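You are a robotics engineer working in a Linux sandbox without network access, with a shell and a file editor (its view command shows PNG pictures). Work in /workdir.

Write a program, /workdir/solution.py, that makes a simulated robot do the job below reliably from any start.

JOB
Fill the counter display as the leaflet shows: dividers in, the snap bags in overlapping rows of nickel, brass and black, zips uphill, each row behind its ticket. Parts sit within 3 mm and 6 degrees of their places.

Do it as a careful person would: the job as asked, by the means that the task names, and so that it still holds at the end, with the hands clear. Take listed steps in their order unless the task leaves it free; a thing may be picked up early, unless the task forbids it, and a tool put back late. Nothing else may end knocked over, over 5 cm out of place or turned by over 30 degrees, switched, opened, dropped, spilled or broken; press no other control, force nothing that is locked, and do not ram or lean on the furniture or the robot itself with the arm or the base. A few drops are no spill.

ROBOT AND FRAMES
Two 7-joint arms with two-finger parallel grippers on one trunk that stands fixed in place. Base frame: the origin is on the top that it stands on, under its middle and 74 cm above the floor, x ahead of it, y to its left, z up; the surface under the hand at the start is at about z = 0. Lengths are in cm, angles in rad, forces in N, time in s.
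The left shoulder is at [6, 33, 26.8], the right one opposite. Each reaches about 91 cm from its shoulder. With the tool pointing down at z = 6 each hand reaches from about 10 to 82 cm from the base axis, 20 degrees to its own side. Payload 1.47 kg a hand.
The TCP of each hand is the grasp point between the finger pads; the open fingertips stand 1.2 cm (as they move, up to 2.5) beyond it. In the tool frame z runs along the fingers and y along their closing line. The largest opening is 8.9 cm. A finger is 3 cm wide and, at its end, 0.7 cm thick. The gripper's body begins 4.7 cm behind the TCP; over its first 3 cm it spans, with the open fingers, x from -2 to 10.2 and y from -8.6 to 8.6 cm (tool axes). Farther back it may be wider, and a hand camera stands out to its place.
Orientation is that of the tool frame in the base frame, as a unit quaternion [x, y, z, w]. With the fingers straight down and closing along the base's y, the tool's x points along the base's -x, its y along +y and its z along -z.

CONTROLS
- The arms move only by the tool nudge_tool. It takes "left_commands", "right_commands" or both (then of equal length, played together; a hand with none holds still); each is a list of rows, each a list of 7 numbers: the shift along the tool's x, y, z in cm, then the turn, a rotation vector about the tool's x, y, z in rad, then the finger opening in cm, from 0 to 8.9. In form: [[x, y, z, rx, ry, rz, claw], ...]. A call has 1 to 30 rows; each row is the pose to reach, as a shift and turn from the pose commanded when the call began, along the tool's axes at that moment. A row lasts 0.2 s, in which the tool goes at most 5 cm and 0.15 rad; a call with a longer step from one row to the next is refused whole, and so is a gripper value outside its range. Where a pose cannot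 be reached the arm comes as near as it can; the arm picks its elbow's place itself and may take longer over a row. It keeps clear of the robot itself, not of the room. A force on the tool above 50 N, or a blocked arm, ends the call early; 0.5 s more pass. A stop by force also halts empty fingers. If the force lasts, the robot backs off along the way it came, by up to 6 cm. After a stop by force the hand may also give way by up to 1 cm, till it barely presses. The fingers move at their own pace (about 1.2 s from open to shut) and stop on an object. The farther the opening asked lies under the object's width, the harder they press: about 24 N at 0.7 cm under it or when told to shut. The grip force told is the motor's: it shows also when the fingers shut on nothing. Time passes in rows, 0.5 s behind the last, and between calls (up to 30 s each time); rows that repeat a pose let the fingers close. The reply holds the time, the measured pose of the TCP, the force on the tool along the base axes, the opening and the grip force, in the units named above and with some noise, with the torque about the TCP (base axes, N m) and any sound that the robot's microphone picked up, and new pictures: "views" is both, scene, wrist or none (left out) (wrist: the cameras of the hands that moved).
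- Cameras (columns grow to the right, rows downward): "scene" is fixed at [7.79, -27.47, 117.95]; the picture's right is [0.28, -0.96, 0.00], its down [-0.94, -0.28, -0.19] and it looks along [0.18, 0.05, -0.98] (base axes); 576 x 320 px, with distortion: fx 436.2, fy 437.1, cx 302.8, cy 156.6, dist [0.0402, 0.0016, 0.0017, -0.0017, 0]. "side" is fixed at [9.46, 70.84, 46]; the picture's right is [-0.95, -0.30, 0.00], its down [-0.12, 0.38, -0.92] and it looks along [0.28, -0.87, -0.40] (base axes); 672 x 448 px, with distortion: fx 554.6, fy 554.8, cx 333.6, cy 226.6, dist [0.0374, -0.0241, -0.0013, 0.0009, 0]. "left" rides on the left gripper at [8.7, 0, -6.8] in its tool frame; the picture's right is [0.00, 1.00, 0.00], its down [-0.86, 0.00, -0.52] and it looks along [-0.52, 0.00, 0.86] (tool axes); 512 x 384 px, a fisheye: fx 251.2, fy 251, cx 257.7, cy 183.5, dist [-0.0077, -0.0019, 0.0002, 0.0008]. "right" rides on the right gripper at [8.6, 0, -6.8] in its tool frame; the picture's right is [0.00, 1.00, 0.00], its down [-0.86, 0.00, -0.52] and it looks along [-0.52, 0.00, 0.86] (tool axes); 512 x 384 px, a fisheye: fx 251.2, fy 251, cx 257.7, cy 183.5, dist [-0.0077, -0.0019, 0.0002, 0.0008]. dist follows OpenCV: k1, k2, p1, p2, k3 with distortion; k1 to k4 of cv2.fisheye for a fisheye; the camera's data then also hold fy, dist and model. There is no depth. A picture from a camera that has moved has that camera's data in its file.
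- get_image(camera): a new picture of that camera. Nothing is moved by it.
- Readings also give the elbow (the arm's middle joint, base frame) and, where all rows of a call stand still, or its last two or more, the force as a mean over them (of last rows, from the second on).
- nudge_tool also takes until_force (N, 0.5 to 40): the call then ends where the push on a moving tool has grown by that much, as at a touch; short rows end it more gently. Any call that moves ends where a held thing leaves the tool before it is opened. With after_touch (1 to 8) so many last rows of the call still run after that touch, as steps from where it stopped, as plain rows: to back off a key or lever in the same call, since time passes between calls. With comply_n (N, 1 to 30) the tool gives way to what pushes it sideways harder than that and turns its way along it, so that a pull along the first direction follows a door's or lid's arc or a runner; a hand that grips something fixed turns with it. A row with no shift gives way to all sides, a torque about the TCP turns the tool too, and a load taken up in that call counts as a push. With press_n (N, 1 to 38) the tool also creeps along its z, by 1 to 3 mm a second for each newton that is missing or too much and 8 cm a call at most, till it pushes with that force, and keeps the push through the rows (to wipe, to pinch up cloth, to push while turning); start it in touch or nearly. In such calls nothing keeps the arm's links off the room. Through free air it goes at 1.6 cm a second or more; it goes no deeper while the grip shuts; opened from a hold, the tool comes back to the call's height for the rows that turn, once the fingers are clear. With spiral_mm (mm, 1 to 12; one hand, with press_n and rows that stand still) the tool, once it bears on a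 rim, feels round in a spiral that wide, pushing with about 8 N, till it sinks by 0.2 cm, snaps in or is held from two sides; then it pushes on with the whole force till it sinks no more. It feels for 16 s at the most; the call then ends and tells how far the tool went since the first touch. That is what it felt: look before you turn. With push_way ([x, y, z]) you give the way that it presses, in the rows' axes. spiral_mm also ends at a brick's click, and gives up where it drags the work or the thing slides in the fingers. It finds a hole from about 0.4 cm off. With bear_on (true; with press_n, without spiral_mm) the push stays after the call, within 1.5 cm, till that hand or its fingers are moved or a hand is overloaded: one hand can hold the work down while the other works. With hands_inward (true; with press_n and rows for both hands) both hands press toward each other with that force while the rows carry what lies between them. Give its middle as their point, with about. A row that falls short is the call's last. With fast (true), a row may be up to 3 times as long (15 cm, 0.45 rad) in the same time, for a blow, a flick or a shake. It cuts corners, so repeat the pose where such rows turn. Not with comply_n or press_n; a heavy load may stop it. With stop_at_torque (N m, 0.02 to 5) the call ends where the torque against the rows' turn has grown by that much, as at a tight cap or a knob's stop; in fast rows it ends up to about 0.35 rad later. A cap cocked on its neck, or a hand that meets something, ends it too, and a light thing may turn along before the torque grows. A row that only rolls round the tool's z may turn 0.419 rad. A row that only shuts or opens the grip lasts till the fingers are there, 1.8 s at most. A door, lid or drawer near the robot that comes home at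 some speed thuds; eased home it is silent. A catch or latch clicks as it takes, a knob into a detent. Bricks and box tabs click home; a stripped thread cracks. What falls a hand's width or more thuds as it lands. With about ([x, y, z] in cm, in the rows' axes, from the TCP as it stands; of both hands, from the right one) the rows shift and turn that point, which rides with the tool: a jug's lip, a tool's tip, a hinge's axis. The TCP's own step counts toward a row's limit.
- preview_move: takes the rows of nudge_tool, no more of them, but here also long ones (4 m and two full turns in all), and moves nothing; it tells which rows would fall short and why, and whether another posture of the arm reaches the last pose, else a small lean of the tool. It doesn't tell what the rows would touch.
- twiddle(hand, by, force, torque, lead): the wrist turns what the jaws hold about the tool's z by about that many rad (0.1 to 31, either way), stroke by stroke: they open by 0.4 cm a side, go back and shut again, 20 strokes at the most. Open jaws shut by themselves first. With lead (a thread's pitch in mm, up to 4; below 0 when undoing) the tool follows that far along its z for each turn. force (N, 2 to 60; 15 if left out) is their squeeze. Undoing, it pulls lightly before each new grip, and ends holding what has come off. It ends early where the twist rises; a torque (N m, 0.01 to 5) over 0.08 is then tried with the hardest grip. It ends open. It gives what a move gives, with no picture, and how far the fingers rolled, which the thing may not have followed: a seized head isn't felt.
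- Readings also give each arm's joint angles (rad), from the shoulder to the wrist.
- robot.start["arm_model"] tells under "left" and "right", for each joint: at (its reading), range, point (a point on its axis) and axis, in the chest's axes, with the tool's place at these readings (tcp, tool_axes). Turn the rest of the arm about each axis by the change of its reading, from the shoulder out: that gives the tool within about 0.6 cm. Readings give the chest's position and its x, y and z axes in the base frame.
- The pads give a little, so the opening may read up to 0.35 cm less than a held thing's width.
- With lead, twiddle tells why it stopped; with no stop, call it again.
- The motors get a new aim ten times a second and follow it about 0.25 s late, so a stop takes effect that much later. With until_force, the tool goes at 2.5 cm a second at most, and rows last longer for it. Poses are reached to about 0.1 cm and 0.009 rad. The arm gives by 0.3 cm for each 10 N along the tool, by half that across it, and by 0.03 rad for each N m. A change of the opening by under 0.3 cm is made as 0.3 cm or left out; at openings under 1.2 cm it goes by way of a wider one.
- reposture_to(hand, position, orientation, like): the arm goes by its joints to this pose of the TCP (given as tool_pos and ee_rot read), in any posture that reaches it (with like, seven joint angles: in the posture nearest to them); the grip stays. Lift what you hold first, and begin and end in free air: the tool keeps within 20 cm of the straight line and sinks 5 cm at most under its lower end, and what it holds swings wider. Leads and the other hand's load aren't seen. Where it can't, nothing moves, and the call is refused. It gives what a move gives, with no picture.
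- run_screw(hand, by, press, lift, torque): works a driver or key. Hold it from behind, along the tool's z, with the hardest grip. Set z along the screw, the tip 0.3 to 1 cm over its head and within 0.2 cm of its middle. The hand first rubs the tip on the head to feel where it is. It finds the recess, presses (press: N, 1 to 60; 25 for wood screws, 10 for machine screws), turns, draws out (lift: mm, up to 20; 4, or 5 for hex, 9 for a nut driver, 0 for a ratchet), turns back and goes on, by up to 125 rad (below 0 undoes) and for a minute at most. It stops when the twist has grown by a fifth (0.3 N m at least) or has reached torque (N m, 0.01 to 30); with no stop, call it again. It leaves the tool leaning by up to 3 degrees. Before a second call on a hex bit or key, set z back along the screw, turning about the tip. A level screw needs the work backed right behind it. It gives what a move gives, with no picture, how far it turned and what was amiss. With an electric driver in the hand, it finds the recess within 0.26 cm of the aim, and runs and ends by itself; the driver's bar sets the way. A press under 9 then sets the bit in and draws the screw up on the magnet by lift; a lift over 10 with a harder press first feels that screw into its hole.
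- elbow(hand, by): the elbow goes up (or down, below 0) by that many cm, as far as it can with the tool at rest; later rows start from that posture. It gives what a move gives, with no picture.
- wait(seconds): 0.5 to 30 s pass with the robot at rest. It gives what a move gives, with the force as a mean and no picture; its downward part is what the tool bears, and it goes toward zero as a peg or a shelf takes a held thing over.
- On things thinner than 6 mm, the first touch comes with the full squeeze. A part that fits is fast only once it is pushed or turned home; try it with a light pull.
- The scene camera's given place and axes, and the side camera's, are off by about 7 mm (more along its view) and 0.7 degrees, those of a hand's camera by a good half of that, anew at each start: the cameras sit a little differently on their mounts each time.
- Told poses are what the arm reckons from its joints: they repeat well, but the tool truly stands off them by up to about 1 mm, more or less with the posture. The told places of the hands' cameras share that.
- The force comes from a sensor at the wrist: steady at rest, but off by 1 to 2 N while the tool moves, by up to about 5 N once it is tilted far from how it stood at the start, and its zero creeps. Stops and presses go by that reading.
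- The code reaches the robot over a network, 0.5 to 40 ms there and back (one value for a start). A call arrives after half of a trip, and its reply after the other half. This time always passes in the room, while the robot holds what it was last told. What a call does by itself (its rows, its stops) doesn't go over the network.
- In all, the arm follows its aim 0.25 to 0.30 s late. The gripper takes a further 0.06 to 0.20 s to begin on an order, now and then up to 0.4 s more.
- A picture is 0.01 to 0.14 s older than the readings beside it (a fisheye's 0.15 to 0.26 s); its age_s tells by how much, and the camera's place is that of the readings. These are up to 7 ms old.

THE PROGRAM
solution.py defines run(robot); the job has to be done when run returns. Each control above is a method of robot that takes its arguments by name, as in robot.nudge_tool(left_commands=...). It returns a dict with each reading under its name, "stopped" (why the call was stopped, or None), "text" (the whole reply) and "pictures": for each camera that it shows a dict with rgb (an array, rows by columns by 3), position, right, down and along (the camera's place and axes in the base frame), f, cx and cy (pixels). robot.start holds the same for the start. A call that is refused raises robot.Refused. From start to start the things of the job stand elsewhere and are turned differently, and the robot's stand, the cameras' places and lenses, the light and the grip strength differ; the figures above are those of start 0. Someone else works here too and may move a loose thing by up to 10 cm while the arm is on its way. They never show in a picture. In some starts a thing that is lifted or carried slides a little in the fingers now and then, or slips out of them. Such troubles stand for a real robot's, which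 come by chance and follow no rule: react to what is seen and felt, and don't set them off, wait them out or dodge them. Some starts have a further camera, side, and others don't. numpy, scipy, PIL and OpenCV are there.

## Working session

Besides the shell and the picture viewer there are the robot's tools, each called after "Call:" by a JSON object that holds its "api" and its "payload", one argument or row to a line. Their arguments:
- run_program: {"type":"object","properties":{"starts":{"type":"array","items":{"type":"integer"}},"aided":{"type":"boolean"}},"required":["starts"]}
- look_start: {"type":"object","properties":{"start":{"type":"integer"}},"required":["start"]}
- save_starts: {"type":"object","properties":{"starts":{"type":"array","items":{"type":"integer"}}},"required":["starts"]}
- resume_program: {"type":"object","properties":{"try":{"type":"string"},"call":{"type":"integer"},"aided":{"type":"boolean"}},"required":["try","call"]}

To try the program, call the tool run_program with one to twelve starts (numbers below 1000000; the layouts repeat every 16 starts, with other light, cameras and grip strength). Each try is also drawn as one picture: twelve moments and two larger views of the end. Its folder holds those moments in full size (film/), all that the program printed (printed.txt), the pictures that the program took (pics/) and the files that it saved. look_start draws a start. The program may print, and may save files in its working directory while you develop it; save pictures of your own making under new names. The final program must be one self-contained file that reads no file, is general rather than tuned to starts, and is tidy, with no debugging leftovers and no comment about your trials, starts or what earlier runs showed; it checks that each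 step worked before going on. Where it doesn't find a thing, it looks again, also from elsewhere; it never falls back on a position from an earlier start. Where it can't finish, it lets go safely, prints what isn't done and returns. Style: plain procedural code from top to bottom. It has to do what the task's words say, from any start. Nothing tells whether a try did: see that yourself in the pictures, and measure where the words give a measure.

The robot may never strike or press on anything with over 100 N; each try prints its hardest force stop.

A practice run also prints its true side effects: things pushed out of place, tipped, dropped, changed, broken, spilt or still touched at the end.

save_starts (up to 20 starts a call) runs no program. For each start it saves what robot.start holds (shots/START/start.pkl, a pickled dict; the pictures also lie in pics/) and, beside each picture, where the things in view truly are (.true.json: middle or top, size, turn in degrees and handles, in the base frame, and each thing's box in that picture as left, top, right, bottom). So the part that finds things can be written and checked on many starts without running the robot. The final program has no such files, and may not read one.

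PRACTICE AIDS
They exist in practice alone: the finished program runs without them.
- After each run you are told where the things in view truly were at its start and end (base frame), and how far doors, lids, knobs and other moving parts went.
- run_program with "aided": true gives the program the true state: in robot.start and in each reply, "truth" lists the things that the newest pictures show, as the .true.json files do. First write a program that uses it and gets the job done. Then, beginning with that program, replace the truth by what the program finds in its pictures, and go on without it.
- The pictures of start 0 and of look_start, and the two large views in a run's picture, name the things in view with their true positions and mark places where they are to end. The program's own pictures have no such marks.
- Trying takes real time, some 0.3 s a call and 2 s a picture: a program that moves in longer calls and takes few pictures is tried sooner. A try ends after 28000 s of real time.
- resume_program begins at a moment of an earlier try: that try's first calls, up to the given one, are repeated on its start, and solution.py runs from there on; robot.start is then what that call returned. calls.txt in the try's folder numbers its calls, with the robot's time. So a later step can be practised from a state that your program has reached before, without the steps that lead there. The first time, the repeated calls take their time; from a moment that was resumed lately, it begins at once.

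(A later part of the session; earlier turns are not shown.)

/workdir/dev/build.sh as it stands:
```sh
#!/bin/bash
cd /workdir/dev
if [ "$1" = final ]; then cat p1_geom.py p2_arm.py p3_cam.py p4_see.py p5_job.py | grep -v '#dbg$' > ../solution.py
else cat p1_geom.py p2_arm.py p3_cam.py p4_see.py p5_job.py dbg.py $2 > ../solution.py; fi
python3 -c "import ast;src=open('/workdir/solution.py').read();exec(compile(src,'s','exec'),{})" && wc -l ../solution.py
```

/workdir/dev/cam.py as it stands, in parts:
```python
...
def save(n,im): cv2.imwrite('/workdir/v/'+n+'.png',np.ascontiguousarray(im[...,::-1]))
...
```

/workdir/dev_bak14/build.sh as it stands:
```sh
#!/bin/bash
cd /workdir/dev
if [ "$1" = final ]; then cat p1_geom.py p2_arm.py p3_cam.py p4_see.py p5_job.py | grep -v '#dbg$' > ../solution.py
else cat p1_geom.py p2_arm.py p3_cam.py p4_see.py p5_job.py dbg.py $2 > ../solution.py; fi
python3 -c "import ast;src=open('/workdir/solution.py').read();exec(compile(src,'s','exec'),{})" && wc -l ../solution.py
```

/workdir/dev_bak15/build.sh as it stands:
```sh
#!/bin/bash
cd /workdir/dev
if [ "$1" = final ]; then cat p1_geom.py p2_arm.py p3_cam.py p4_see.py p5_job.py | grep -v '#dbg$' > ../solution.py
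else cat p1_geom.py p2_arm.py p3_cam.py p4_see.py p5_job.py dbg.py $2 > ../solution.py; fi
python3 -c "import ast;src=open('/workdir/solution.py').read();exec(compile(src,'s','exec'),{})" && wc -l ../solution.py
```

View /workdir/runs/051_start209/film.png

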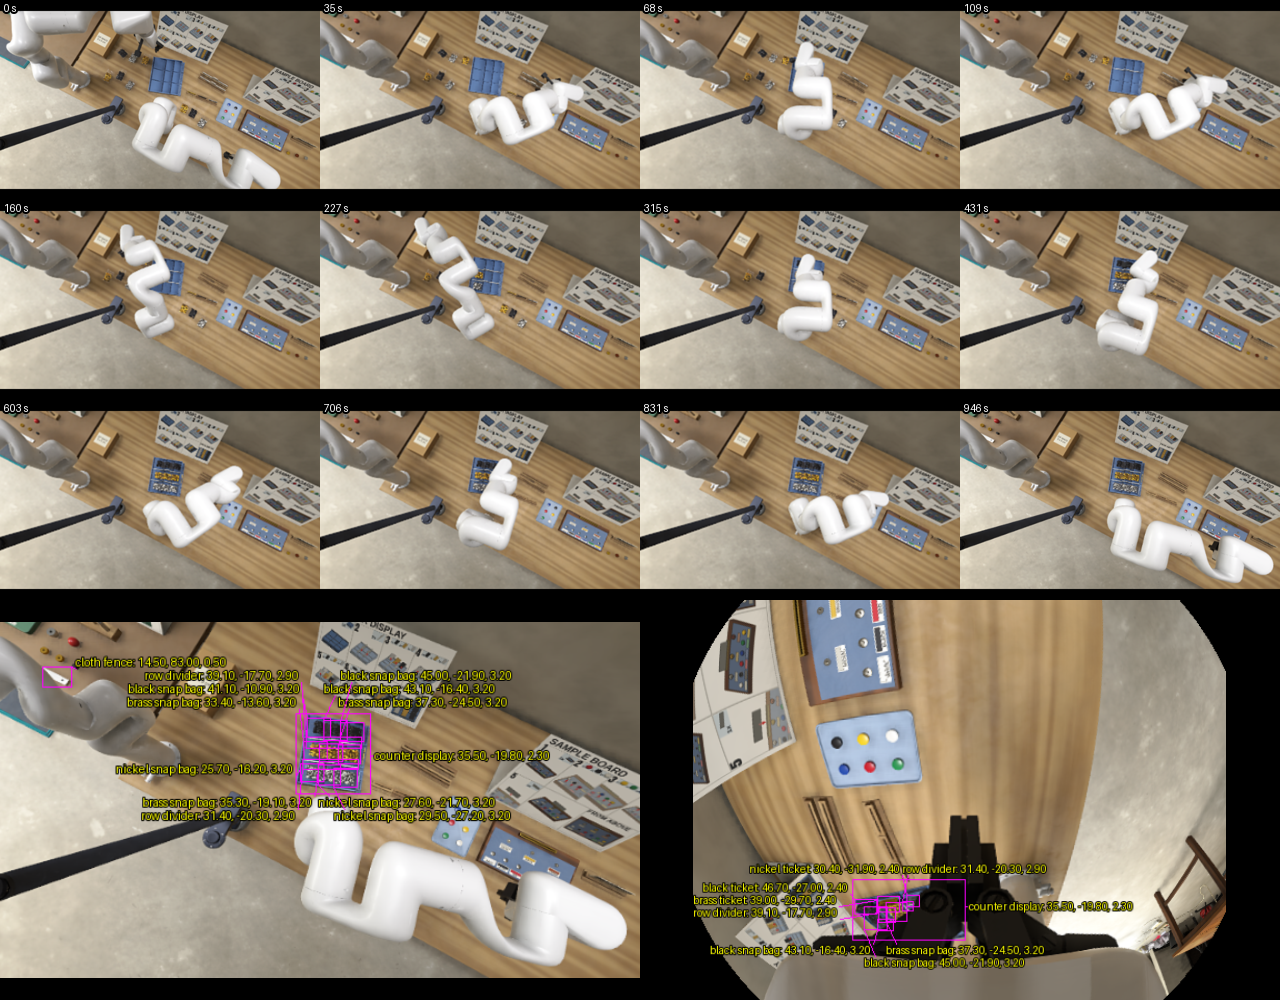

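```bash
cd /workdir; cat > /tmp/m.py <<'E'
import sys
from PIL import Image, ImageDraw
run=sys.argv[1]; ns=sys.argv[2:]
import glob
W=Image.new('RGB',(512*3,384*((len(ns)+2)//3)))
for i,n in enumerate(ns):
    im=Image.open(glob.glob(f'/workdir/runs/{run}/pics/{int(n):03d}_*.png')[0]).convert('RGB').resize((512,384)); ImageDraw.Draw(im).text((4,4),n,fill=(255,255,0))
    W.paste(im,(512*(i%3),384*(i//3)))
W.save('/workdir/v/a.png')
E
python /tmp/m.py 051_start209 690 695 703 706 715 724; awk '{d=$2-p; if (d>4 && $1>480) print $0, "dt", d; p=$2}' runs/051_start209/calls.txt | tail -30; sed -n 625,657p runs/051_start209/calls.txt | awk '{printf "%s:%s:%s ", $1,$2,substr($4,1,5)}'
```

```text
485 630.2 s nudge_tool dt 4.2
493 642.4 s nudge_tool dt 4.6
501 654.5 s nudge_tool dt 4.2
505 663.6 s nudge_tool dt 4.3
520 684.5 s reposture_to dt 5.1
528 694.8 s nudge_tool dt 4.4
542 711.7 s nudge_tool dt 4.2
550 724.2 s nudge_tool dt 4.6
558 736.7 s nudge_tool dt 4.7
562 746.6 s nudge_tool dt 4.5
578 769.5 s reposture_to dt 5.1
586 779.5 s nudge_tool dt 4.5
600 797.4 s nudge_tool dt 5.2
608 809.3 s nudge_tool dt 4.3
616 821.6 s nudge_tool dt 4.4
620 830.6 s nudge_tool dt 4.3
635 851.9 s reposture_to dt 4.9
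643 862.2 s nudge_tool dt 4.4
657 892.8 s nudge_tool dt 16.9
665 918.9 s nudge_tool dt 17.1
673 931.7 s nudge_tool dt 5.2
625:837.3:get_i 626:838.9:repos 627:840.0:wait 628:840.0:get_i 629:842.4:repos 630:843.5:wait 631:843.5:get_i 632:845.9:repos 633:847.0:wait 634:847.0:get_i 635:851.9:repos 636:852.9:wait 637:852.9:get_i 638:854.4:nudge 639:856.7:repos 640:856.7:previ 641:857.7:wait 642:857.8:get_i 643:862.2:nudge 644:863.6:nudge 645:864.9:nudge 646:866.1:nudge 647:867.8:repos 648:867.8:previ 649:868.8:wait 650:868.8:get_i 651:870.2:nudge 652:871.2:wait 653:871.2:get_i 654:873.1:nudge 655:874.9:nudge 656:875.9:nudge 657:892.8:nudge 
```

View /workdir/v/a.png

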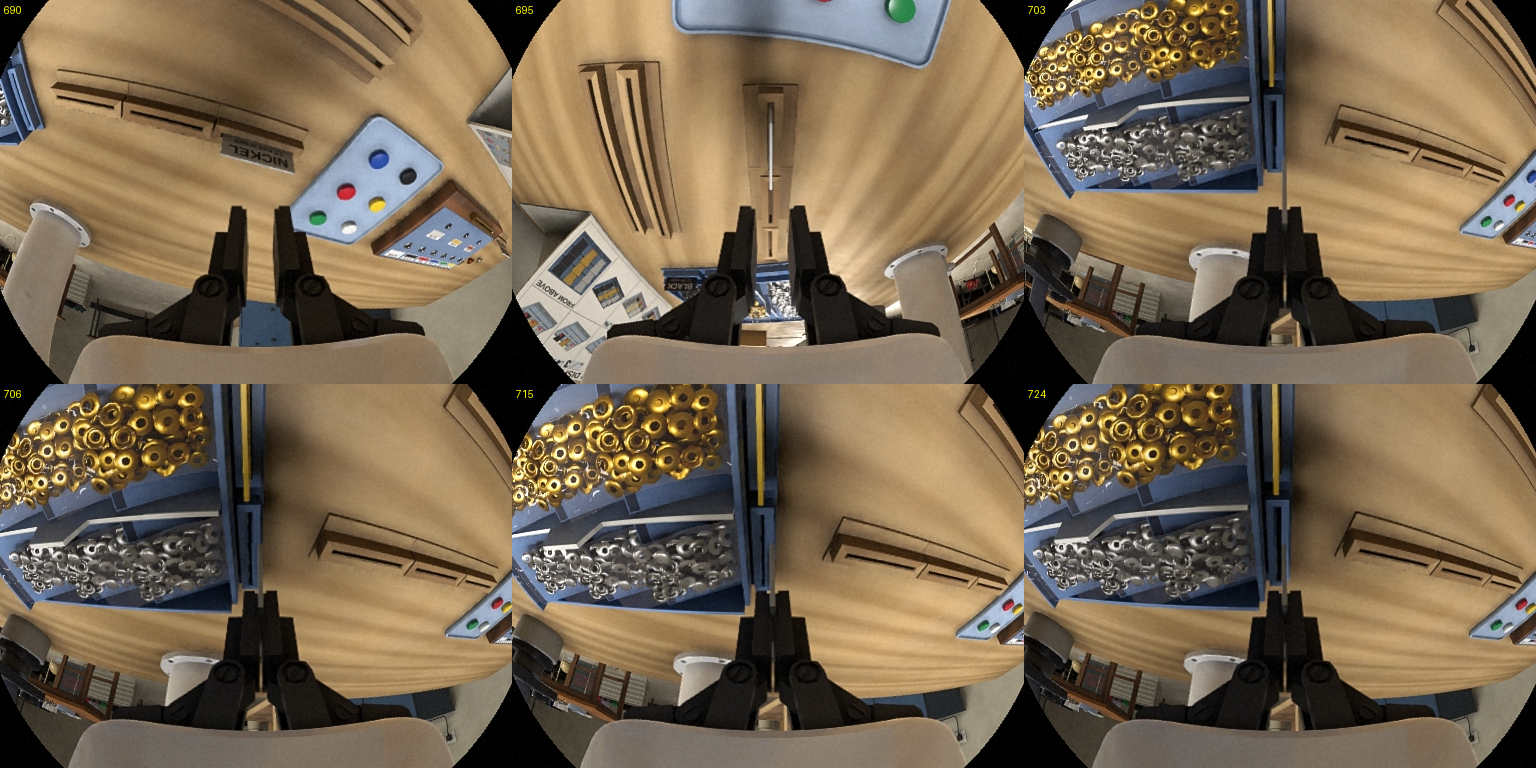

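```bash
cd /workdir; python /tmp/m.py 051_start214 000 366 369 374 378 381 384 393 398; tail -60 runs/051_start214/calls.txt | awk '{printf "%s:%s:%s ", $1,$2,substr($4,1,5)}'
```

```text
322:456.1:wait 323:456.1:get_i 324:458.3:repos 325:459.4:repos 326:460.4:wait 327:460.4:get_i 328:461.8:repos 329:462.8:repos 330:463.8:wait 331:463.8:get_i 332:465.3:repos 333:466.4:wait 334:466.4:get_i 335:468.4:repos 336:469.4:wait 337:469.4:get_i 338:471.1:repos 339:472.1:wait 340:472.1:get_i 341:475.1:repos 342:476.1:wait 343:476.1:get_i 344:477.3:repos 345:478.3:wait 346:478.3:get_i 347:481.8:repos 348:483.3:repos 349:484.4:wait 350:484.4:get_i 351:488.2:repos 352:489.3:wait 353:489.3:get_i 354:491.4:repos 355:492.4:wait 356:492.5:get_i 357:495.8:repos 358:496.9:wait 359:496.9:get_i 360:499.5:repos 361:500.5:wait 362:500.6:get_i 363:503.7:repos 364:504.7:wait 365:504.8:get_i 366:506.4:repos 367:507.4:wait 368:507.4:get_i 369:509.2:repos 370:510.2:repos 371:511.2:wait 372:511.3:get_i 373:513.8:repos 374:514.8:wait 375:514.8:get_i 376:517.3:repos 377:518.3:wait 378:518.3:get_i 379:519.2:nudge 380:522.0:repos 381:525.3:repos 
```

View /workdir/v/a.png

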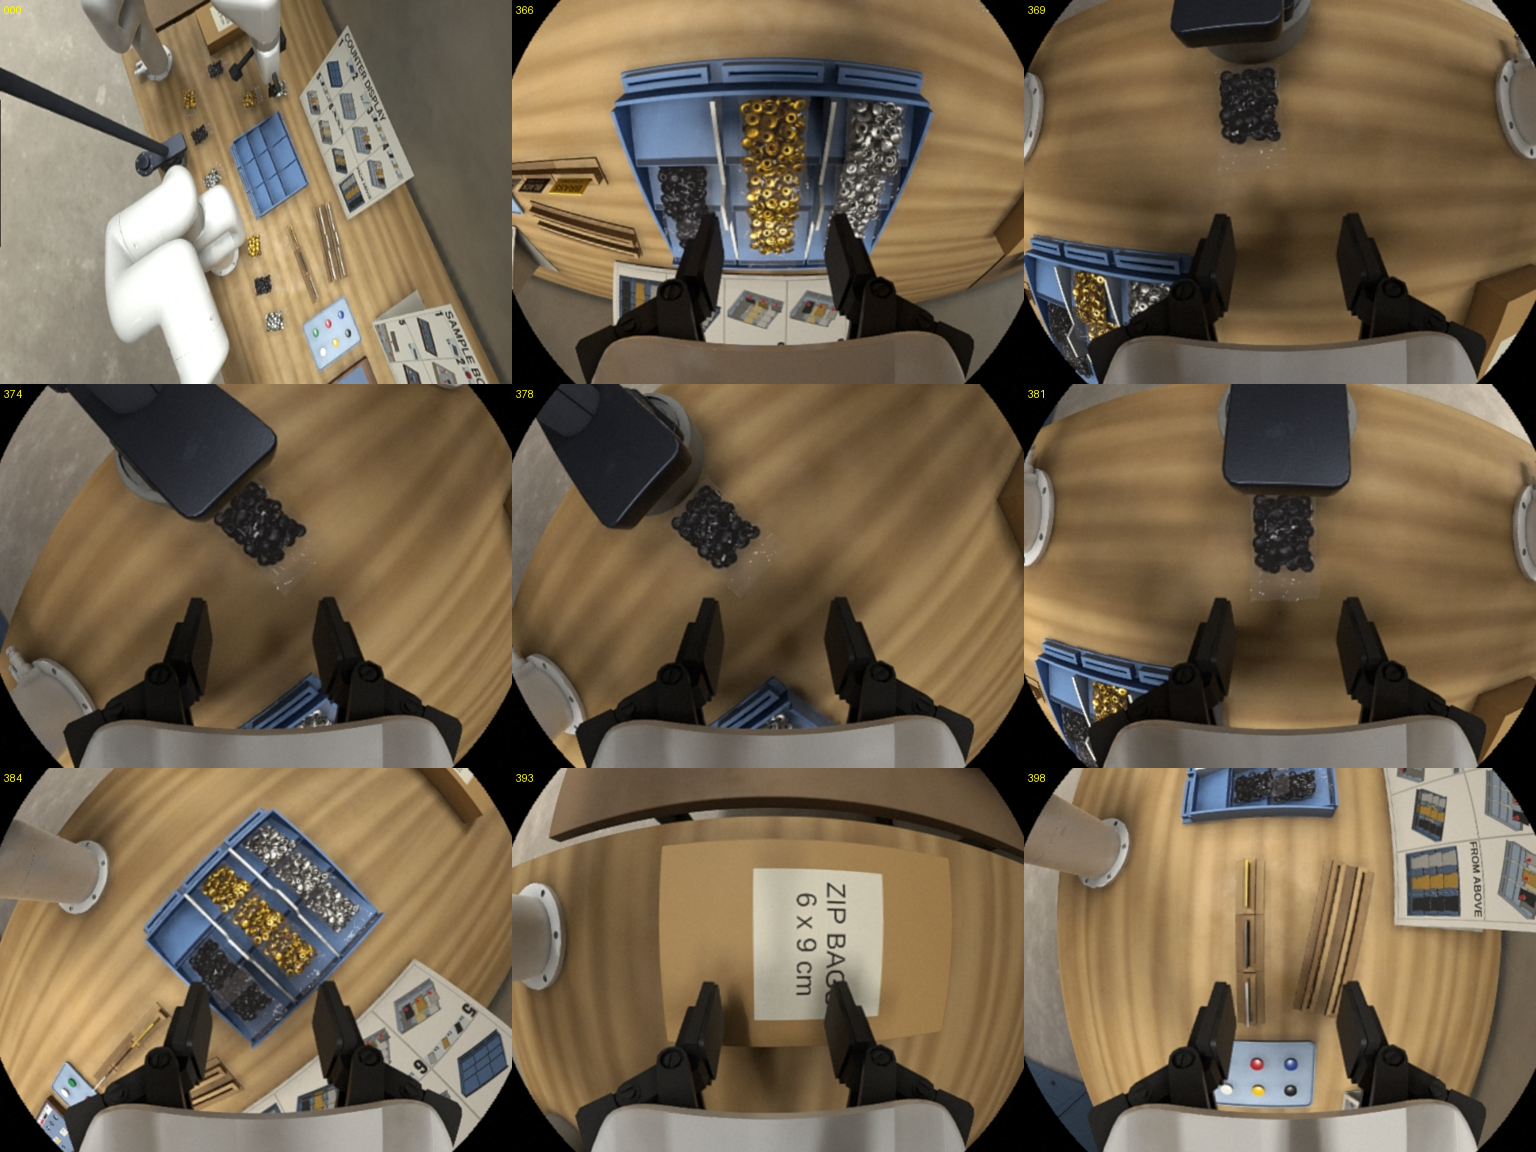

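```bash
cd /workdir/dev; ./build.sh dev; cat p2_arm.py | sed -n 95,164p; sed -n 208,330p p2_arm.py
```

```text
2007 ../solution.py
def stand_solids(st):
    """The arms' columns, with the distance that the robot keeps from them, the camera post and the back wall."""
    columns = [solid(st['arms'][h]['base'] + np.r_[7.9 * RING - Z, 7.9 * RING + 33 * Z]) for h in HANDS]
    return columns + [solid(np.r_[6 * RING - Z, 6 * RING + 6 * Z]), solid(corners((-11, 9.5), (-4, 4), (7, 13.5))),
                      solid(np.r_[3.5 * RING, 3.5 * RING + [-14, 0, 65]]),
                      solid(corners((WALL_X, WALL_X + 60), (-200, 200), (0, 200)))]


def tall_solids(st):
    return st['stand'] + st['tall'] + st['partner']


def margins(st, hand, joints, points):
    """For each posture: the hand's height, and how far it and the elbow keep from the upper arms and tall things."""
    (place, rot), pivots, axes = forward(st['arms'][hand], joints)
    cloud = points @ rot.transpose(0, 2, 1) + place[:, None]
    upper = pivots[:, None, 1] + np.clip((cloud - pivots[:, None, 1]) @ axes[:, 2, :, None], 0, 30) * axes[:, None, 2]
    elbow = pivots[:, None, 3] + 7 * np.r_[np.eye(3), -np.eye(3)]
    solids = [st['arms'][other(hand)]['parked'], *tall_solids(st)]
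    return np.stack([cloud[..., 2].min(1), np.linalg.norm(cloud - upper, axis=2).min(1) - 8,
                     *distances(np.concatenate([cloud, elbow], 1), solids)], 1)


def postures(st, hand, poses, gap):
    """Postures that take the hand through the poses with local moves, as (cost, joints at the first)."""
    arm, points = st['arms'][hand], hand_points(gap)
    if any(clearance(apply(pose, points), tall_solids(st)) < 0 or apart(pose[0] - 24 * pose[1][:, 2], arm['base']) > 73
           for pose in poses):
        return []
    found = []
    for family in FAMILIES:
        if len(found) >= 2 and family[3] > min(f[0] for f in found):
            continue
        path = [inverse(arm, poses[0], family_seed(arm, poses[0], family), family[0])]
        for pose in poses[1:]:
            path.append(None if path[-1] is None else inverse(arm, pose, path[-1], family[0]))
        cost = max(strain(arm, joints) for joints in path)
        if cost < np.inf and np.ptp(path, axis=0).max() < 1.3:
            room = margins(st, hand, np.array(path), points)[:, 1:].min()
            if room >= 0:
                found.append((cost + family[3] + 2 * np.exp(-room / 0.7), path[0]))
    return sorted(found, key=lambda f: f[0])


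def other(hand):
    return HANDS[1 - HANDS.index(hand)]


def joints_now(st, hand):
    return np.array(st['now'][hand + '_joint angles'])


def pose_now(st, hand):
    now = st['now']
    return np.array(now[hand + '_tool_pos'], float), Rotation.from_quat(now[hand + '_ee_rot']).as_matrix()


def gap_now(st, hand):
    return st['now'][hand + '_finger_gap']


def effort(a, b):
    return 0.15 * np.abs(a - b).max(-1) + 0.06 * np.abs(a - b).sum(-1)


def sway(st, hand, a, b):
    """A cost for tipping a load far over on the way between two postures, as happens when the wrist flips."""
    return 8 * max(0, 0.85 + forward(st['arms'][hand], (a + b) / 2)[0][1][2, 2])


def route(st, hand, goal, points):
    """Postures that lead clear of everything from where the arm is to the goal, or None."""
    start, limits = joints_now(st, hand), st['arms'][hand]['range']
    ends = margins(st, hand, np.array([start, goal]), points).min(0)
    floor = CARRY_FLOOR if st['surveyed'] else HIGH - 5
    least = np.minimum(ends - 0.2, [floor] + [2.0] * (len(ends) - 1))

    def clear(a, b):
        return (margins(st, hand, np.linspace(a, b, 4 + int(9 * np.abs(a - b).max())), points) > least).all()

    if clear(start, goal):
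        return [goal]
    stops = []
    for near, far in ((start, goal), (goal, start)):
        detours = st['dice'].normal(size=(70, 7)) * [0.3, 0.3, 0.3, 0.3, 0.3, 0.3, 0.4] - [0, 0, 0, 0.3, 0, 0, 0]
        share, size = st['dice'].uniform([[0], [0.3]], [[0.6], [1.5]], (70, 2, 1)).transpose(1, 0, 2)
        tries = np.clip(near + (far - near) * share ** 2 / 0.6 + detours * size, limits[:, 0] + 0.1, limits[:, 1] - 0.1)
        stops.append([near] + [q for q in tries if strain(st['arms'][hand], q) < 5 and clear(near, q)])
    pairs = sorted(((a, b) for a in stops[0] for b in stops[1]),
                   key=lambda p: effort(start, p[0]) + effort(*p) + effort(p[1], goal)
                   + 0.25 * ((p[0] is not start) + (p[1] is not goal)))
    for a, b in pairs[1:500]:
        if clear(a, b):
            return [q for q in (a, b) if q is not start and q is not goal] + [goal]
    return None


def swing(st, hand, joints, pose=None, splits=3):
    """Go by the joints to a posture, in shorter pieces where the robot won't take it whole. Returns whether it did."""
    robot, here = st['robot'], joints_now(st, hand)
    pose = pose or forward(st['arms'][hand], joints)[0]
    try:
        reply = robot.reposture_to(hand=hand, position=pose[0].tolist(), like=joints.tolist(),
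                                   orientation=Rotation.from_matrix(pose[1]).as_quat().tolist())
    except robot.Refused:
        if np.abs(joints - here).max() < 0.5 or not splits:
            return np.abs(joints - here).max() < 1.2 and can_slide(st, hand, pose) and slide(st, hand, pose)
        return swing(st, hand, (here + joints) / 2, None, splits - 1) and swing(st, hand, joints, pose, splits - 1)
    arrived = settle(st, hand, reply, pose)
    if reply['stopped'] and 'left the tool' not in reply['stopped'] and "robot's body" not in reply['stopped']:
        place = st['aim'][hand][0]
        st['tall'].append(solid(np.r_[place + 6 * RING + 3 * Z, place * [1, 1, 0] + 6 * RING]))
        rise(st, hand, place[2] + 8)
    return arrived


def travel(st, hand, pose, options):
    """Take the hand through free air to the pose, in the best of the given postures. Returns whether it got there."""
    take_over(st, hand)
    points = np.vstack([hand_points(gap_now(st, hand)), st['load']['points'] if st['load'] else np.zeros((0, 3))])
    here = joints_now(st, hand)
    options = sorted(options, key=lambda o: o[0] + effort(o[1], here) + bool(st['load']) * sway(st, hand, o[1], here))
    for _, goal in (options[:3] * 2)[:4]:
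        path = route(st, hand, goal, points)
        note('  route', path and len(path), goal) if not path or len(path) > 1 else 0  #dbg
        if path and all(swing(st, hand, joints, pose if joints is goal else None) for joints in path):
            return True
    return False


def rise(st, hand, height, step=3.0):
    here = st['aim'][hand]
    if here[0][2] < height - 0.2:
        slide(st, hand, shifted(here, (height - here[0][2]) * Z), step)


def park(st, hand):
    """Swing an arm out to its own side, above everything on the table."""
    base = st['arms'][hand]['base']
    side = np.sign(base[1])
    rise(st, hand, 12)
    tries = [(base + [10, 44 * side, HIGH], tool_down(side * heading)) for heading in (0, -1.5, 3, -3)]
    options = [(o[0] + effort(o[1], joints_now(st, hand)), pose, o) for pose in tries
               for o in postures(st, hand, [pose], 8.9)[:1]]
    return any(travel(st, hand, pose, [o]) for _, pose, o in sorted(options, key=lambda o: o[0]))


def take_over(st, hand):
    """Only one arm works at a time; the other is parked."""
    if st['working'] != hand:
        st['working'] = other(hand)
        if not park(st, other(hand)):
            raise Setback(f"the {other(hand)} arm can't get out of the way")
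        st['working'] = hand
```

Call:
{"api": "run_program", "payload": {
  "starts": [209,214],
  "aided": true
}}

```text
start 209: the program ran to its end; ended at 755 s after 562 calls; force stops 0; side effects: none; picture: runs/052_start209/film.png
truly, at the start (base frame, cm): counter display middle [35.8, -19.7, 2.3], turned 19.0 degrees; nickel snap bag middle [19.0, 0.8, 0.9], turned -96.0 degrees; nickel snap bag middle [37.6, 8.6, 0.9], turned -88.0 degrees; nickel snap bag middle [18.9, -56.4, 0.9], turned -98.0 degrees; brass snap bag middle [16.8, 17.5, 0.9], turned -92.0 degrees; brass snap bag middle [40.4, 0.0, 0.9], turned -85.0 degrees; brass snap bag middle [22.0, -40.8, 0.9], turned -88.0 degrees; black snap bag middle [21.9, 10.2, 0.9], turned -87.0 degrees; black snap bag middle [36.7, 17.9, 0.9], turned -17.0 degrees; black snap bag middle [21.9, -47.7, 0.9], turned -91.0 degrees; row divider middle [45.9, -50.6, 2.7], turned -3.0 degrees; row divider middle [49.5, -50.8, 2.7], turned -3.0 degrees; nickel ticket middle [34.8, -56.0, 2.2], turned -84.0 degrees; brass ticket middle [33.0, -40.5, 2.2], turned -84.0 degrees; black ticket middle [33.9, -48.3, 2.2], turned -84.0 degrees; white snap cap middle [27.8, -72.6, 0.9], turned -90.0 degrees
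truly, at the end (base frame, cm): counter display middle [35.4, -19.8, 2.3], turned 18.0 degrees; nickel snap bag middle [27.3, -21.6, 3.2], turned 18.0 degrees; nickel snap bag middle [25.6, -16.1, 3.2], turned 18.0 degrees; nickel snap bag middle [29.2, -27.1, 3.2], turned 18.0 degrees; brass snap bag middle [37.0, -24.6, 3.2], turned 18.0 degrees; brass snap bag middle [33.3, -13.6, 3.2], turned 18.0 degrees; brass snap bag middle [35.1, -19.1, 3.2], turned 18.0 degrees; black snap bag middle [42.9, -16.6, 3.2], turned 18.0 degrees; black snap bag middle [41.1, -11.1, 3.2], turned 18.0 degrees; black snap bag middle [44.7, -22.1, 3.2], turned 18.0 degrees; row divider middle [39.0, -17.7, 2.9], turned 18.0 degrees; row divider middle [31.2, -20.2, 2.9], turned 18.0 degrees; nickel ticket middle [30.8, -32.4, 2.4], turned 18.0 degrees; brass ticket middle [38.6, -29.8, 2.4], turned 18.0 degrees; black ticket middle [46.4, -27.3, 2.4], turned 18.0 degrees; cloth fence middle [14.5, 83.0, 0.5], turned -90.0 degrees
real 1219 s, 95 pictures, 14 done

start 214: the program ran to its end; ended at 663 s after 485 calls; force stops 0; side effects: none; picture: runs/052_start214/film.png
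truly, at the start (base frame, cm): counter display middle [32.9, -18.0, 2.3], turned -89.0 degrees; nickel snap bag middle [12.1, -11.5, 0.9], turned -72.0 degrees; nickel snap bag middle [48.7, 1.6, 0.9], turned -103.0 degrees; nickel snap bag middle [16.7, -58.6, 0.9], turned -109.0 degrees; brass snap bag middle [12.7, 14.5, 0.9], turned 160.0 degrees; brass snap bag middle [36.4, 4.3, 0.9], turned -95.0 degrees; brass snap bag middle [17.5, -37.6, 0.9], turned 161.0 degrees; black snap bag middle [13.3, 3.2, 0.9], turned -85.0 degrees; black snap bag middle [28.0, 19.9, 0.9], turned -95.0 degrees; black snap bag middle [17.0, -48.2, 0.9], turned -105.0 degrees; row divider middle [42.6, -48.2, 2.7], turned -12.0 degrees; row divider middle [46.1, -48.9, 2.7], turned -12.0 degrees; nickel ticket middle [32.4, -56.8, 2.2], turned -90.0 degrees; brass ticket middle [32.5, -41.2, 2.2], turned -90.0 degrees; black ticket middle [32.4, -49.0, 2.2], turned -90.0 degrees; counter display leaflet middle [63.5, -25.5, 13.3], turned -91.0 degrees
truly, at the end (base frame, cm): counter display middle [32.9, -18.0, 2.3], turned -89.0 degrees; nickel snap bag middle [27.8, -9.9, 3.2], turned -89.0 degrees; nickel snap bag middle [39.4, -9.7, 3.2], turned -89.0 degrees; nickel snap bag middle [33.6, -9.8, 3.2], turned -89.0 degrees; brass snap bag middle [33.6, -18.0, 3.2], turned -89.0 degrees; brass snap bag middle [39.4, -18.0, 3.2], turned -89.0 degrees; brass snap bag middle [27.8, -18.0, 3.2], turned -89.0 degrees; black snap bag middle [33.7, -26.2, 3.2], turned -89.0 degrees; black snap bag middle [39.5, -26.3, 3.2], turned -89.0 degrees; black snap bag middle [27.9, -26.2, 3.2], turned -89.0 degrees; row divider middle [33.8, -22.1, 2.9], turned 90.0 degrees; row divider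 middle [33.8, -13.9, 2.9], turned 90.0 degrees; nickel ticket middle [22.3, -9.9, 2.4], turned -90.0 degrees; brass ticket middle [22.4, -18.1, 2.4], turned -89.0 degrees; black ticket middle [22.5, -26.3, 2.4], turned -90.0 degrees; cloth fence middle [14.5, 83.0, 0.5], turned -90.0 degrees
real 1032 s, 81 pictures, 14 done
```

```bash
cd /workdir; grep -n "calibrated" runs/052_start209/notes.txt; sed -n '/guesses brass ticket/,$p' runs/052_start209/notes.txt | grep -v "lower short" | cut -c1-150; echo; grep -n "calibrated" runs/052_start214/notes.txt; grep -n "black bag" runs/052_start214/notes.txt | cut -c1-170; sed -n '/^def fit_display/,/^def calibrate/p' dev/p4_see.py; sed -n '/^def fit(/,/^# ----/p' dev/p4_see.py; sed -n '/^def look(/,/^def [a-z]*_x/p' dev/p3*.py | head -60
```

```text
2:[6|29] calibrated right 4 [-0.01  0.33 -0.25 -0.01 -0.00  0.00] [ 35.69 -19.53   0.00] 19.56559745615795
[77|614] guesses brass ticket ['0.66 (33,-42)', '0.58 (45,25)', '0.47 (33,-39)', '0.47 (29,25)', '0.46 (40,26)']
[78|618]   plate 1.00 11 [ 32.92 -40.55   0.01] err [ 0.04 -0.08] 0.5
[78|618] brass ticket at [ 32.92 -40.55   0.00] plan right [ 0.00  0.00 -1.00] [-0.27 -0.50  0.00  2.85  0.00  0.80  1.18]
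[79|622]   plate 1.00 5 [ 33.05 -40.54   0.00] err [0.04 0.05] 0.7
[79|627]   gripped 0.21 24.1 [0.6, 0.4, -0.3]
[80|633]   held 1.00 3 [-0.03  0.02  0.00] [-0.00 -0.00  0.11] 0.21 TRUE [ 0.01 -0.10  0.03] tilt 0
[80|633]   display 1.00 [ 35.69 -19.46   0.05] 19.5
[81|635]   held 1.00 3 [ 0.03  0.01 -0.00] [-0.01  0.00  0.09] 0.21 TRUE [-0.04 -0.09  0.06] tilt 0
[81|635]   display 0.91 [ 35.67 -19.50   0.07] 19.44
[81|647]   stands high by -0.01 True
[82|650]   display 0.86 [ 35.73 -19.51   0.07] 19.69
[82|650]   TRUE [ -0.04 -10.50   2.40] yaw -1 tilt 0
[82|650] guesses black ticket ['0.55 (34,-48)']
[83|653]   plate 1.00 11 [ 34.03 -48.06  -0.01] err [-0.22  0.16] -0.5
[84|656]   plate 1.00 11 [ 33.95 -48.18  -0.02] err [-0.11  0.06] -1.0
[84|656] black ticket at [ 33.95 -48.18   0.00] plan right [ 0.00  0.00 -1.00] [-0.50 -0.35  0.00  2.73  0.00  0.76  0.97]
[85|661]   plate 0.80 4 [ 34.04 -48.17   0.00] err [-0.12  0.16] 0.5
[85|667]   gripped 0.21 23.7 [0.3, 0.7, -0.4]
[86|673]   held 1.00 4 [ 0.16  0.02 -0.00] [-0.02  0.00  0.15] 0.21 TRUE [ 0.19 -0.10  0.03] tilt 0
[86|673]   display 1.00 [ 35.59 -19.41   0.04] 19.38
[87|676]   held 0.00 0 [-0.00  0.02  0.00] [-0.01 -0.00  0.14] 0.21 TRUE [ 0.20 -0.06  0.05] tilt 0
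[87|676]   display 1.00 [ 35.57 -19.50   0.07] 19.79
[87|689]   stands high by 0.01 True
[88|692]   display 0.89 [ 35.73 -19.59   0.09] 19.42
[88|692]   TRUE [  8.26 -10.55   2.40] yaw -0 tilt 0
[88|692] guesses nickel ticket ['0.82 (35,-56)', '0.55 (42,-66)', '0.53 (38,29)', '0.50 (28,-63)']
[89|696]   plate 0.91 10 [ 34.90 -55.87  -0.02] err [-0.12  0.11] 0.1
[90|699]   plate 1.00 11 [ 34.88 -56.00  -0.01] err [0.01 0.08] 1.0
[90|699] nickel ticket at [ 34.88 -56.00   0.00] plan right [ 0.00  0.00 -1.00] [-0.67 -0.16  0.00  2.56  0.00  0.74  0.78]
[91|703]   plate 1.00 5 [ 34.86 -56.00   0.00] err [0.01 0.06] 0.7
[91|709]   gripped 0.21 23.6 [0.7, 0.8, -0.6]
[92|714]   held 1.00 3 [-0.01  0.05  0.00] [-0.01 -0.00  0.34] 0.21 TRUE [-0.02 -0.07  0.03] tilt 0
[92|714]   display 1.00 [ 35.74 -19.35   0.01] 19.51
[93|717]   held 1.00 3 [ 0.02  0.05 -0.00] [0.02 0.00 0.35] 0.21 TRUE [-0.02 -0.03  0.04] tilt 0
[93|717]   display 1.00 [ 35.71 -19.34   0.04] 19.58
[93|721]   spiral [-0.68 -0.01 -1.07] 18.699999999999932
[93|748]   stands high by -0.00 True
[94|752]   display 0.89 [ 35.43 -19.61   0.08] 18.19
[94|752]   TRUE [ -8.30 -10.53   2.40] yaw -0 tilt 0
[94|752]   route 2 [-1.35 -0.10  0.00  1.86  0.00  1.38  0.29]

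2:[6|35] calibrated right 4 [-0.27  0.26 -0.51  0.00  0.00  0.00] [ 32.95 -18.04   0.00] -89.35921701642478
57:[24|177] guesses black bag ['0.86 (16,-48)', '0.85 (27,20)', '0.85 (13,3)', '0.66 (12,-12)', '0.65 (16,-58)']
60:[25|182] black bag at [27.02 20.01  0.00] plan right [-0.00 -0.35 -0.94] [ 1.06  0.58  0.00  1.61  0.37  1.13 -2.16]
98:[36|293] guesses black bag ['0.86 (16,-48)', '0.85 (13,3)', '0.66 (12,-12)']
101:[37|299] black bag at [12.30  3.06  0.00] plan right [ 0.00 -0.19 -0.98] [ 1.30 -0.08  0.00  2.53  0.25  0.78  1.03]
138:[49|417] guesses black bag ['0.86 (16,-48)']
141:[50|423] black bag at [ 16.01 -47.87   0.00] plan right [-0.00 -0.35 -0.94] [-0.76 -0.56  0.00  2.91 -0.19  1.12  2.75]
def fit_display(st, view, guess, reaches, slack=FLAT, blockers=()):
    """The display's pose and how well it agrees with the picture."""
    pose, share, count = fit([view], guess, DISPLAY_EDGES, reaches, slack, [*st['stand'], *blockers],
                             DISPLAY_SOLIDS + solids_of(st['done']))
    return pose, share if count >= 12 else 0.0


def spot_display(st, view, centre, blockers=()):
    """The display's pose in a picture, or None. Once it has parts in it, it is taken to face as before."""
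    found = search([view], DISPLAY_PATTERN, flat_pose(*centre[:2], 0), 16, 0.3, degrees(0, 178, 2), (), 3, 1.5)
    reach = np.clip(250 / np.linalg.norm(view['camera'][0] - centre), 6, 12)
    rounds = [[turned(rough, k * np.pi / 2) for k in range(4)] for score, rough in found if score > 0.3]
    for roughs in rounds + [[st['display']]] * bool(st['display']):
        fits = [fit_display(st, view, rough, (reach, reach, 4, 2), FREE, blockers) for rough in roughs
                if not st['done'] or rough[1][:, 1] @ st['display'][1][:, 1] > 0.5]
        pose, share = max(fits, key=lambda f: f[1])
        if share > 0.7:
            return pose
    return None


def level(pose):
    return flat_pose(*pose[0][:2], yaw_of(pose[1]))


def calibrate(st, hand, sightings):
def fit(views, first, edges, reaches, slack, blockers=(), own=()):
    """Fit a thing's edges to pictures; slack is how far each of its six coordinates is likely to be off.

    Returns the pose, the share of the edges in sight that agree with it, and their number."""
    values, slack, pose = np.zeros(6), np.array(slack, float), first

    def misses(values):
        pose = chain(first, (values[:3], rotmat(values[3:])))
        return pose, np.concatenate([((project(view, apply(pose, middle)) - pixel) * normal).sum(1)
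                                     for view, (middle, pixel, normal, _) in zip(views, found)])

    def cost(values):
        miss = misses(values)[1][strong] / width
        return np.r_[np.sign(miss) * np.sqrt(np.log1p(miss ** 2)) * max(width / 0.3, 1), values / slack]

    for reach in reaches:
        found = [measure(view, pose, edges, reach, [*blockers, *(placed(pose, s) for s in own)]) for view in views]
        strong, width = np.concatenate([f[3] for f in found]) > 0.025, reach / 5
        if strong.sum() < 3:
            return pose, 0.0, 0
        values = least_squares(cost, values, x_scale=slack, max_nfev=10).x
        pose, miss = misses(values)
    agree = strong & (np.abs(miss) < 1)
    return pose, agree.mean(), int(agree.sum())


# ---------------------------------------------------------------- the display and the leaflets
def look(st, hand, target, distance, headings=None, pitch=-0.45):
    """Picture the target from the easiest of the headings. Returns the view, or None."""
    headings = np.arange(8) * np.pi / 4 if headings is None else headings
    gap, here = gap_now(st, hand), joints_now(st, hand)
    for lean in (pitch, pitch + 0.35, pitch + 0.7):
        options = []
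        for heading in headings:
            pose = look_pose(st, hand, target, distance, heading, lean)
            pose[0][2] = max(pose[0][2], CARRY_FLOOR + 2.5 if st['surveyed'] else HIGH)
            found = postures(st, hand, [pose], gap)
            if found:
                options.append((min(o[0] + effort(o[1], here) for o in found), pose, found))
        for _, pose, found in sorted(options, key=lambda o: o[0])[:3]:
            if travel(st, hand, pose, found):
                return snap(st, hand)
    return None
```

```bash
cd /workdir; cat runs/051_start209/pics/706_right.json | head -c 700; echo; sed -n '/^def make_view/,/^def project/p' dev/p*.py; sed -n '/^def snap/,/^def look_pose/p' dev/p*.py; sed -n '/^def remount/,/^def /p' dev/p*.py; sed -n '/^def measure/,/^def fit(/p' dev/p4_see.py; cat dev/dv.py; grep -n "FLAT\b.*=\|FREE.*=" dev/p*.py | head -3; grep -n "def finish_log" -A12 dev/dbg.py
```

```text
{"position": [41.34, -29.46, 13.06], "right": [0.3255, -0.9456, 0.0022], "down": [-0.6665, -0.2278, 0.7098], "along": [-0.6706, -0.2325, -0.7044], "f": 251.2, "cx": 257.7, "cy": 183.5, "fy": 251.0, "dist": [-0.0077, -0.0019, 0.0002, 0.0008], "model": "fisheye", "age_s": 0.246}
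def make_view(picture):
    axes = Rotation.from_matrix(np.stack([picture['right'], picture['down'], picture['along']], 1)).as_matrix()
    camera = np.array(picture['position'], float), axes
    return {'rgb': np.ascontiguousarray(picture['rgb']), 'told': camera, 'camera': camera, 'hand': None,
            'focal': np.array([picture['f'], picture.get('fy', picture['f'])]),
            'centre': np.array([picture['cx'], picture['cy']]), 'fisheye': picture.get('model') == 'fisheye',
            'dist': np.r_[picture.get('dist', []), np.zeros(5)]}


def remount(view, mount):
    """Apply a hand camera's mounting error (shift and turn in its own axes) to a view."""
    view['camera'] = chain(view['told'], (mount[:3], rotmat(mount[3:])))
    return view


def snap(st, hand):
    """A picture from a hand's camera, once the arm has come to rest."""
    settle(st, hand, st['robot'].wait(seconds=0.5), st['aim'][hand])
    view, tool = make_view(st['robot'].get_image(camera=hand)['pictures'][hand]), pose_now(st, hand)
    view.update(hand=hand, gap=gap_now(st, hand), tool=tool, told=chain(tool, st['lens'][hand]))
    st['view'] = remount(view, st['mount'][hand])
    return view


def project(view, points):
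def snap(st, hand):
    """A picture from a hand's camera, once the arm has come to rest."""
    settle(st, hand, st['robot'].wait(seconds=0.5), st['aim'][hand])
    view, tool = make_view(st['robot'].get_image(camera=hand)['pictures'][hand]), pose_now(st, hand)
    view.update(hand=hand, gap=gap_now(st, hand), tool=tool, told=chain(tool, st['lens'][hand]))
    st['view'] = remount(view, st['mount'][hand])
    return view


def project(view, points):
    q = (points - view['camera'][0]) @ view['camera'][1]
    k = view['dist']
    if view['fisheye']:
        r = np.hypot(q[..., 0], q[..., 1]) + 1e-12
        angle = np.arctan2(r, q[..., 2])
        a2 = angle * angle
        xy = q[..., :2] * (angle * (1 + a2 * (k[0] + a2 * (k[1] + a2 * (k[2] + a2 * k[3])))) / r)[..., None]
    else:
        a, b = (np.clip(q[..., i] / np.maximum(q[..., 2], 1e-3), -1.2, 1.2) for i in (0, 1))
        r2 = a * a + b * b
        s = 1 + r2 * (k[0] + r2 * (k[1] + r2 * k[4]))
        xy = np.stack([a * s + 2 * k[2] * a * b + k[3] * (r2 + 2 * a * a),
                       b * s + k[2] * (r2 + 2 * b * b) + 2 * k[3] * a * b], -1)
    return view['centre'] + view['focal'] * xy


def sample(image, pixels, fill=0):
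    pixels = np.asarray(pixels, np.float32)
    flat = pixels.reshape(-1, pixels.shape[-2], 2)
    out = cv2.remap(image, flat[..., 0], flat[..., 1], cv2.INTER_LINEAR, borderValue=fill)
    return out.reshape(pixels.shape[:-1] + image.shape[2:])


def open_pixels(view):
    """1 where the picture shows the room, 0 outside the lens's circle and where the hand itself is."""
    if 'open' not in view:
        height, width = view['rgb'].shape[:2]
        mask = np.zeros((height, width), np.uint8)
        mask[2:-2, 2:-2] = 1
        if view['hand']:
            rows, cols = np.mgrid[:height, :width]
            mask[np.hypot(cols - width / 2, rows - height / 2) > 0.485 * width] = 0
            g, tip = view['gap'] / 2, fingertip(view['gap'])
            parts = [corners((-2, 0, 2.4), np.linspace(-6, 6, 7), (-4.4, -7))]
            for side in (-1, 1):
                parts.append(corners((-1.8, 1.9), (side * (g - 0.15), side * (g + 1.05)), (tip + 0.15, tip - 6)))
                parts.append(np.r_[corners((-1.8, 2.1), (side * (g - 0.6), side * (g + 1.8)), (tip - 3.7, tip - 7)),
                                   corners((-1.5, 1.8), (side * (g + 5),), (tip - 5.6, tip - 8))])
            for part in parts:
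                outline = project(view, apply(view['tool'], part)).astype(np.float32)
                cv2.fillConvexPoly(mask, cv2.convexHull(outline).round().astype(np.int32), 0)
        view['open'] = mask.astype(np.float32)
    return view['open']


def look_pose(st, hand, target, distance, heading, pitch):
def remount(view, mount):
    """Apply a hand camera's mounting error (shift and turn in its own axes) to a view."""
    view['camera'] = chain(view['told'], (mount[:3], rotmat(mount[3:])))
    return view


def snap(st, hand):
def measure(view, pose, edges, reach, blockers):
    """Where a picture shows the edges: their middles, the pixels found, the pixel normals and the contrasts."""
    middle, eye = (edges[:, :3] + edges[:, 3:6]) / 2, view['camera'][0]
    facing = (((apply(invert(pose), eye) - middle) * edges[:, 9:12]).sum(1) > 1.3) | ~edges[:, 9:12].any(1)
    points = apply(pose, np.linspace(edges[:, :3], edges[:, 3:6], 7, axis=1))
    line = project(view, points)
    seen = (sample(open_pixels(view), line) > 0.99) & ~hidden(eye, points, blockers)
    along = line[:, -1] - line[:, 0]
    length = np.linalg.norm(along, axis=1)
    normal = along[:, ::-1] * [-1, 1] / (length[:, None] + 1e-9)
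    scale = ((project(view, apply(pose, middle + 0.1 * edges[:, 6:9])) - line[:, 3]) * normal).sum(1) / 0.1
    use = facing & seen[:, 1:-1].all(1) & (length > 0.8) & (np.abs(scale) > 2.5)
    if not use.any():
        return np.zeros((0, 3)), np.zeros((0, 2)), np.zeros((0, 2)), np.zeros(0)
    line, normal = line[use], (normal * np.sign(scale)[:, None])[use]
    used, layer = np.unique(edges[use, 12].astype(int), return_inverse=True)
    band, index = edges[use, 13], np.arange(use.sum())
    half, steps = np.maximum(np.abs(scale[use] * band), 0.9), np.arange(-reach, reach + 0.01, 0.25)
    image = np.dstack(layers(view)[used])

    def rise_at(offset, sign):
        ends = []
        for side in (1, -1):
            spots = line[:, :, None] + (steps + offset[:, None] + side)[:, None, :, None] * normal[:, None, None]
            spots = spots.astype(np.float32).reshape(len(index), -1, 2)
            values = cv2.remap(image, spots[..., 0], spots[..., 1], cv2.INTER_CUBIC, borderMode=cv2.BORDER_REPLICATE)
            ends.append(values.reshape(len(index), 7, len(steps), -1).mean(1))
        return sign[:, None] * (ends[0] - ends[1])[index, :, layer]

    stripe = (rise_at(half, np.sign(band)) + rise_at(-half, -np.sign(band))) / 2
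    response = np.where(band[:, None] == 0, rise_at(0 * half, np.ones(len(index))), stripe)
    top = np.argmax(response, 1)
    k = np.clip(top, 1, len(steps) - 2)
    before, peak, after = (response[index, k + d] for d in (-1, 0, 1))
    offset = steps[k] + 0.25 * np.clip((before - after) / (2 * (before - 2 * peak + after) - 1e-9), -1, 1)
    return middle[use], line[:, 3] + offset[:, None] * normal, normal, np.where(top == k, peak, 0)


def fit(views, first, edges, reaches, slack, blockers=(), own=()):
import pickle,sys,glob,os,time
for f in ('p1_geom','p2_arm','p3_cam','p4_see','p5_job'):
    if os.path.exists(f'/workdir/dev/{f}.py'): exec(compile(open(f'/workdir/dev/{f}.py').read(),f,'exec'))
def note(*a): print(*a)
def truth_error(*a): return ""
truth_in_display=truth_held=truth_error
from cam import save,tile,up
np.set_printoptions(suppress=True,linewidth=200,precision=3)
def load(run): return pickle.load(open(glob.glob(f'/workdir/runs/{run}*/log.pkl')[0],'rb'))
def rect(view,pose,xr,yr,res):
    a=np.arange(xr[0],xr[1],res); b=np.arange(yr[1],yr[0],-res)
    P=apply(pose,np.stack(np.broadcast_arrays(a[None,:],b[:,None],0.0),-1))
    m=project(view,P).astype(np.float32)
    return cv2.remap(view['rgb'],m[...,0],m[...,1],cv2.INTER_CUBIC)
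def label(im,t,col=(255,255,0)):
    im=np.ascontiguousarray(im).copy(); cv2.putText(im,str(t),(3,12),0,0.4,col,1); return im
dev/p4_see.py:247:FLAT = (1, 1, 0.1, 0.003, 0.003, 0.1)
dev/p4_see.py:248:FREE = (1, 1, 0.5, 0.02, 0.02, 0.1)
dev/p4_see.py:256:def fit_display(st, view, guess, reaches, slack=FLAT, blockers=()):
55:def finish_log(st):
56-    keep = {k: v for k, v in st.items() if k not in ('robot', 'now', 'views', 'view')}
57-    pickle.dump(LOG, open('log.pkl', 'wb')); pickle.dump(keep, open('st.pkl', 'wb'))
58-    print('real %.0f s, %d pictures, %d done' % (time.time() - TR['t0'], len(LOG), len(st['done'])))
59-def after_slip(st, part):
60-    hand = st['working']
61-    note('SLIP', part['name'], 'tool', pose_now(st, hand)[0], 'lifts', len(st['emptied']))
62-    st['robot'].wait(seconds=1.0)
63-    for cam in ('scene', hand):
64-        r = st['robot'].get_image(camera=cam)
65-        note('   after', cam, [(t['name'], t['centre'], t['yaw'], t['tilt']) for t in r.get('truth', []) if part['name'].split()[-1] in t['name'] and (part['finish'] or '') in t['name']])
66-def restore(robot, run, done, hand='right', gap=0.0, emptied=None):
67-    st = pickle.load(open('/workdir/runs/%s/st.pkl' % run, 'rb')); L = pickle.load(open('/workdir/runs/%s/log.pkl' % run, 'rb'))
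```

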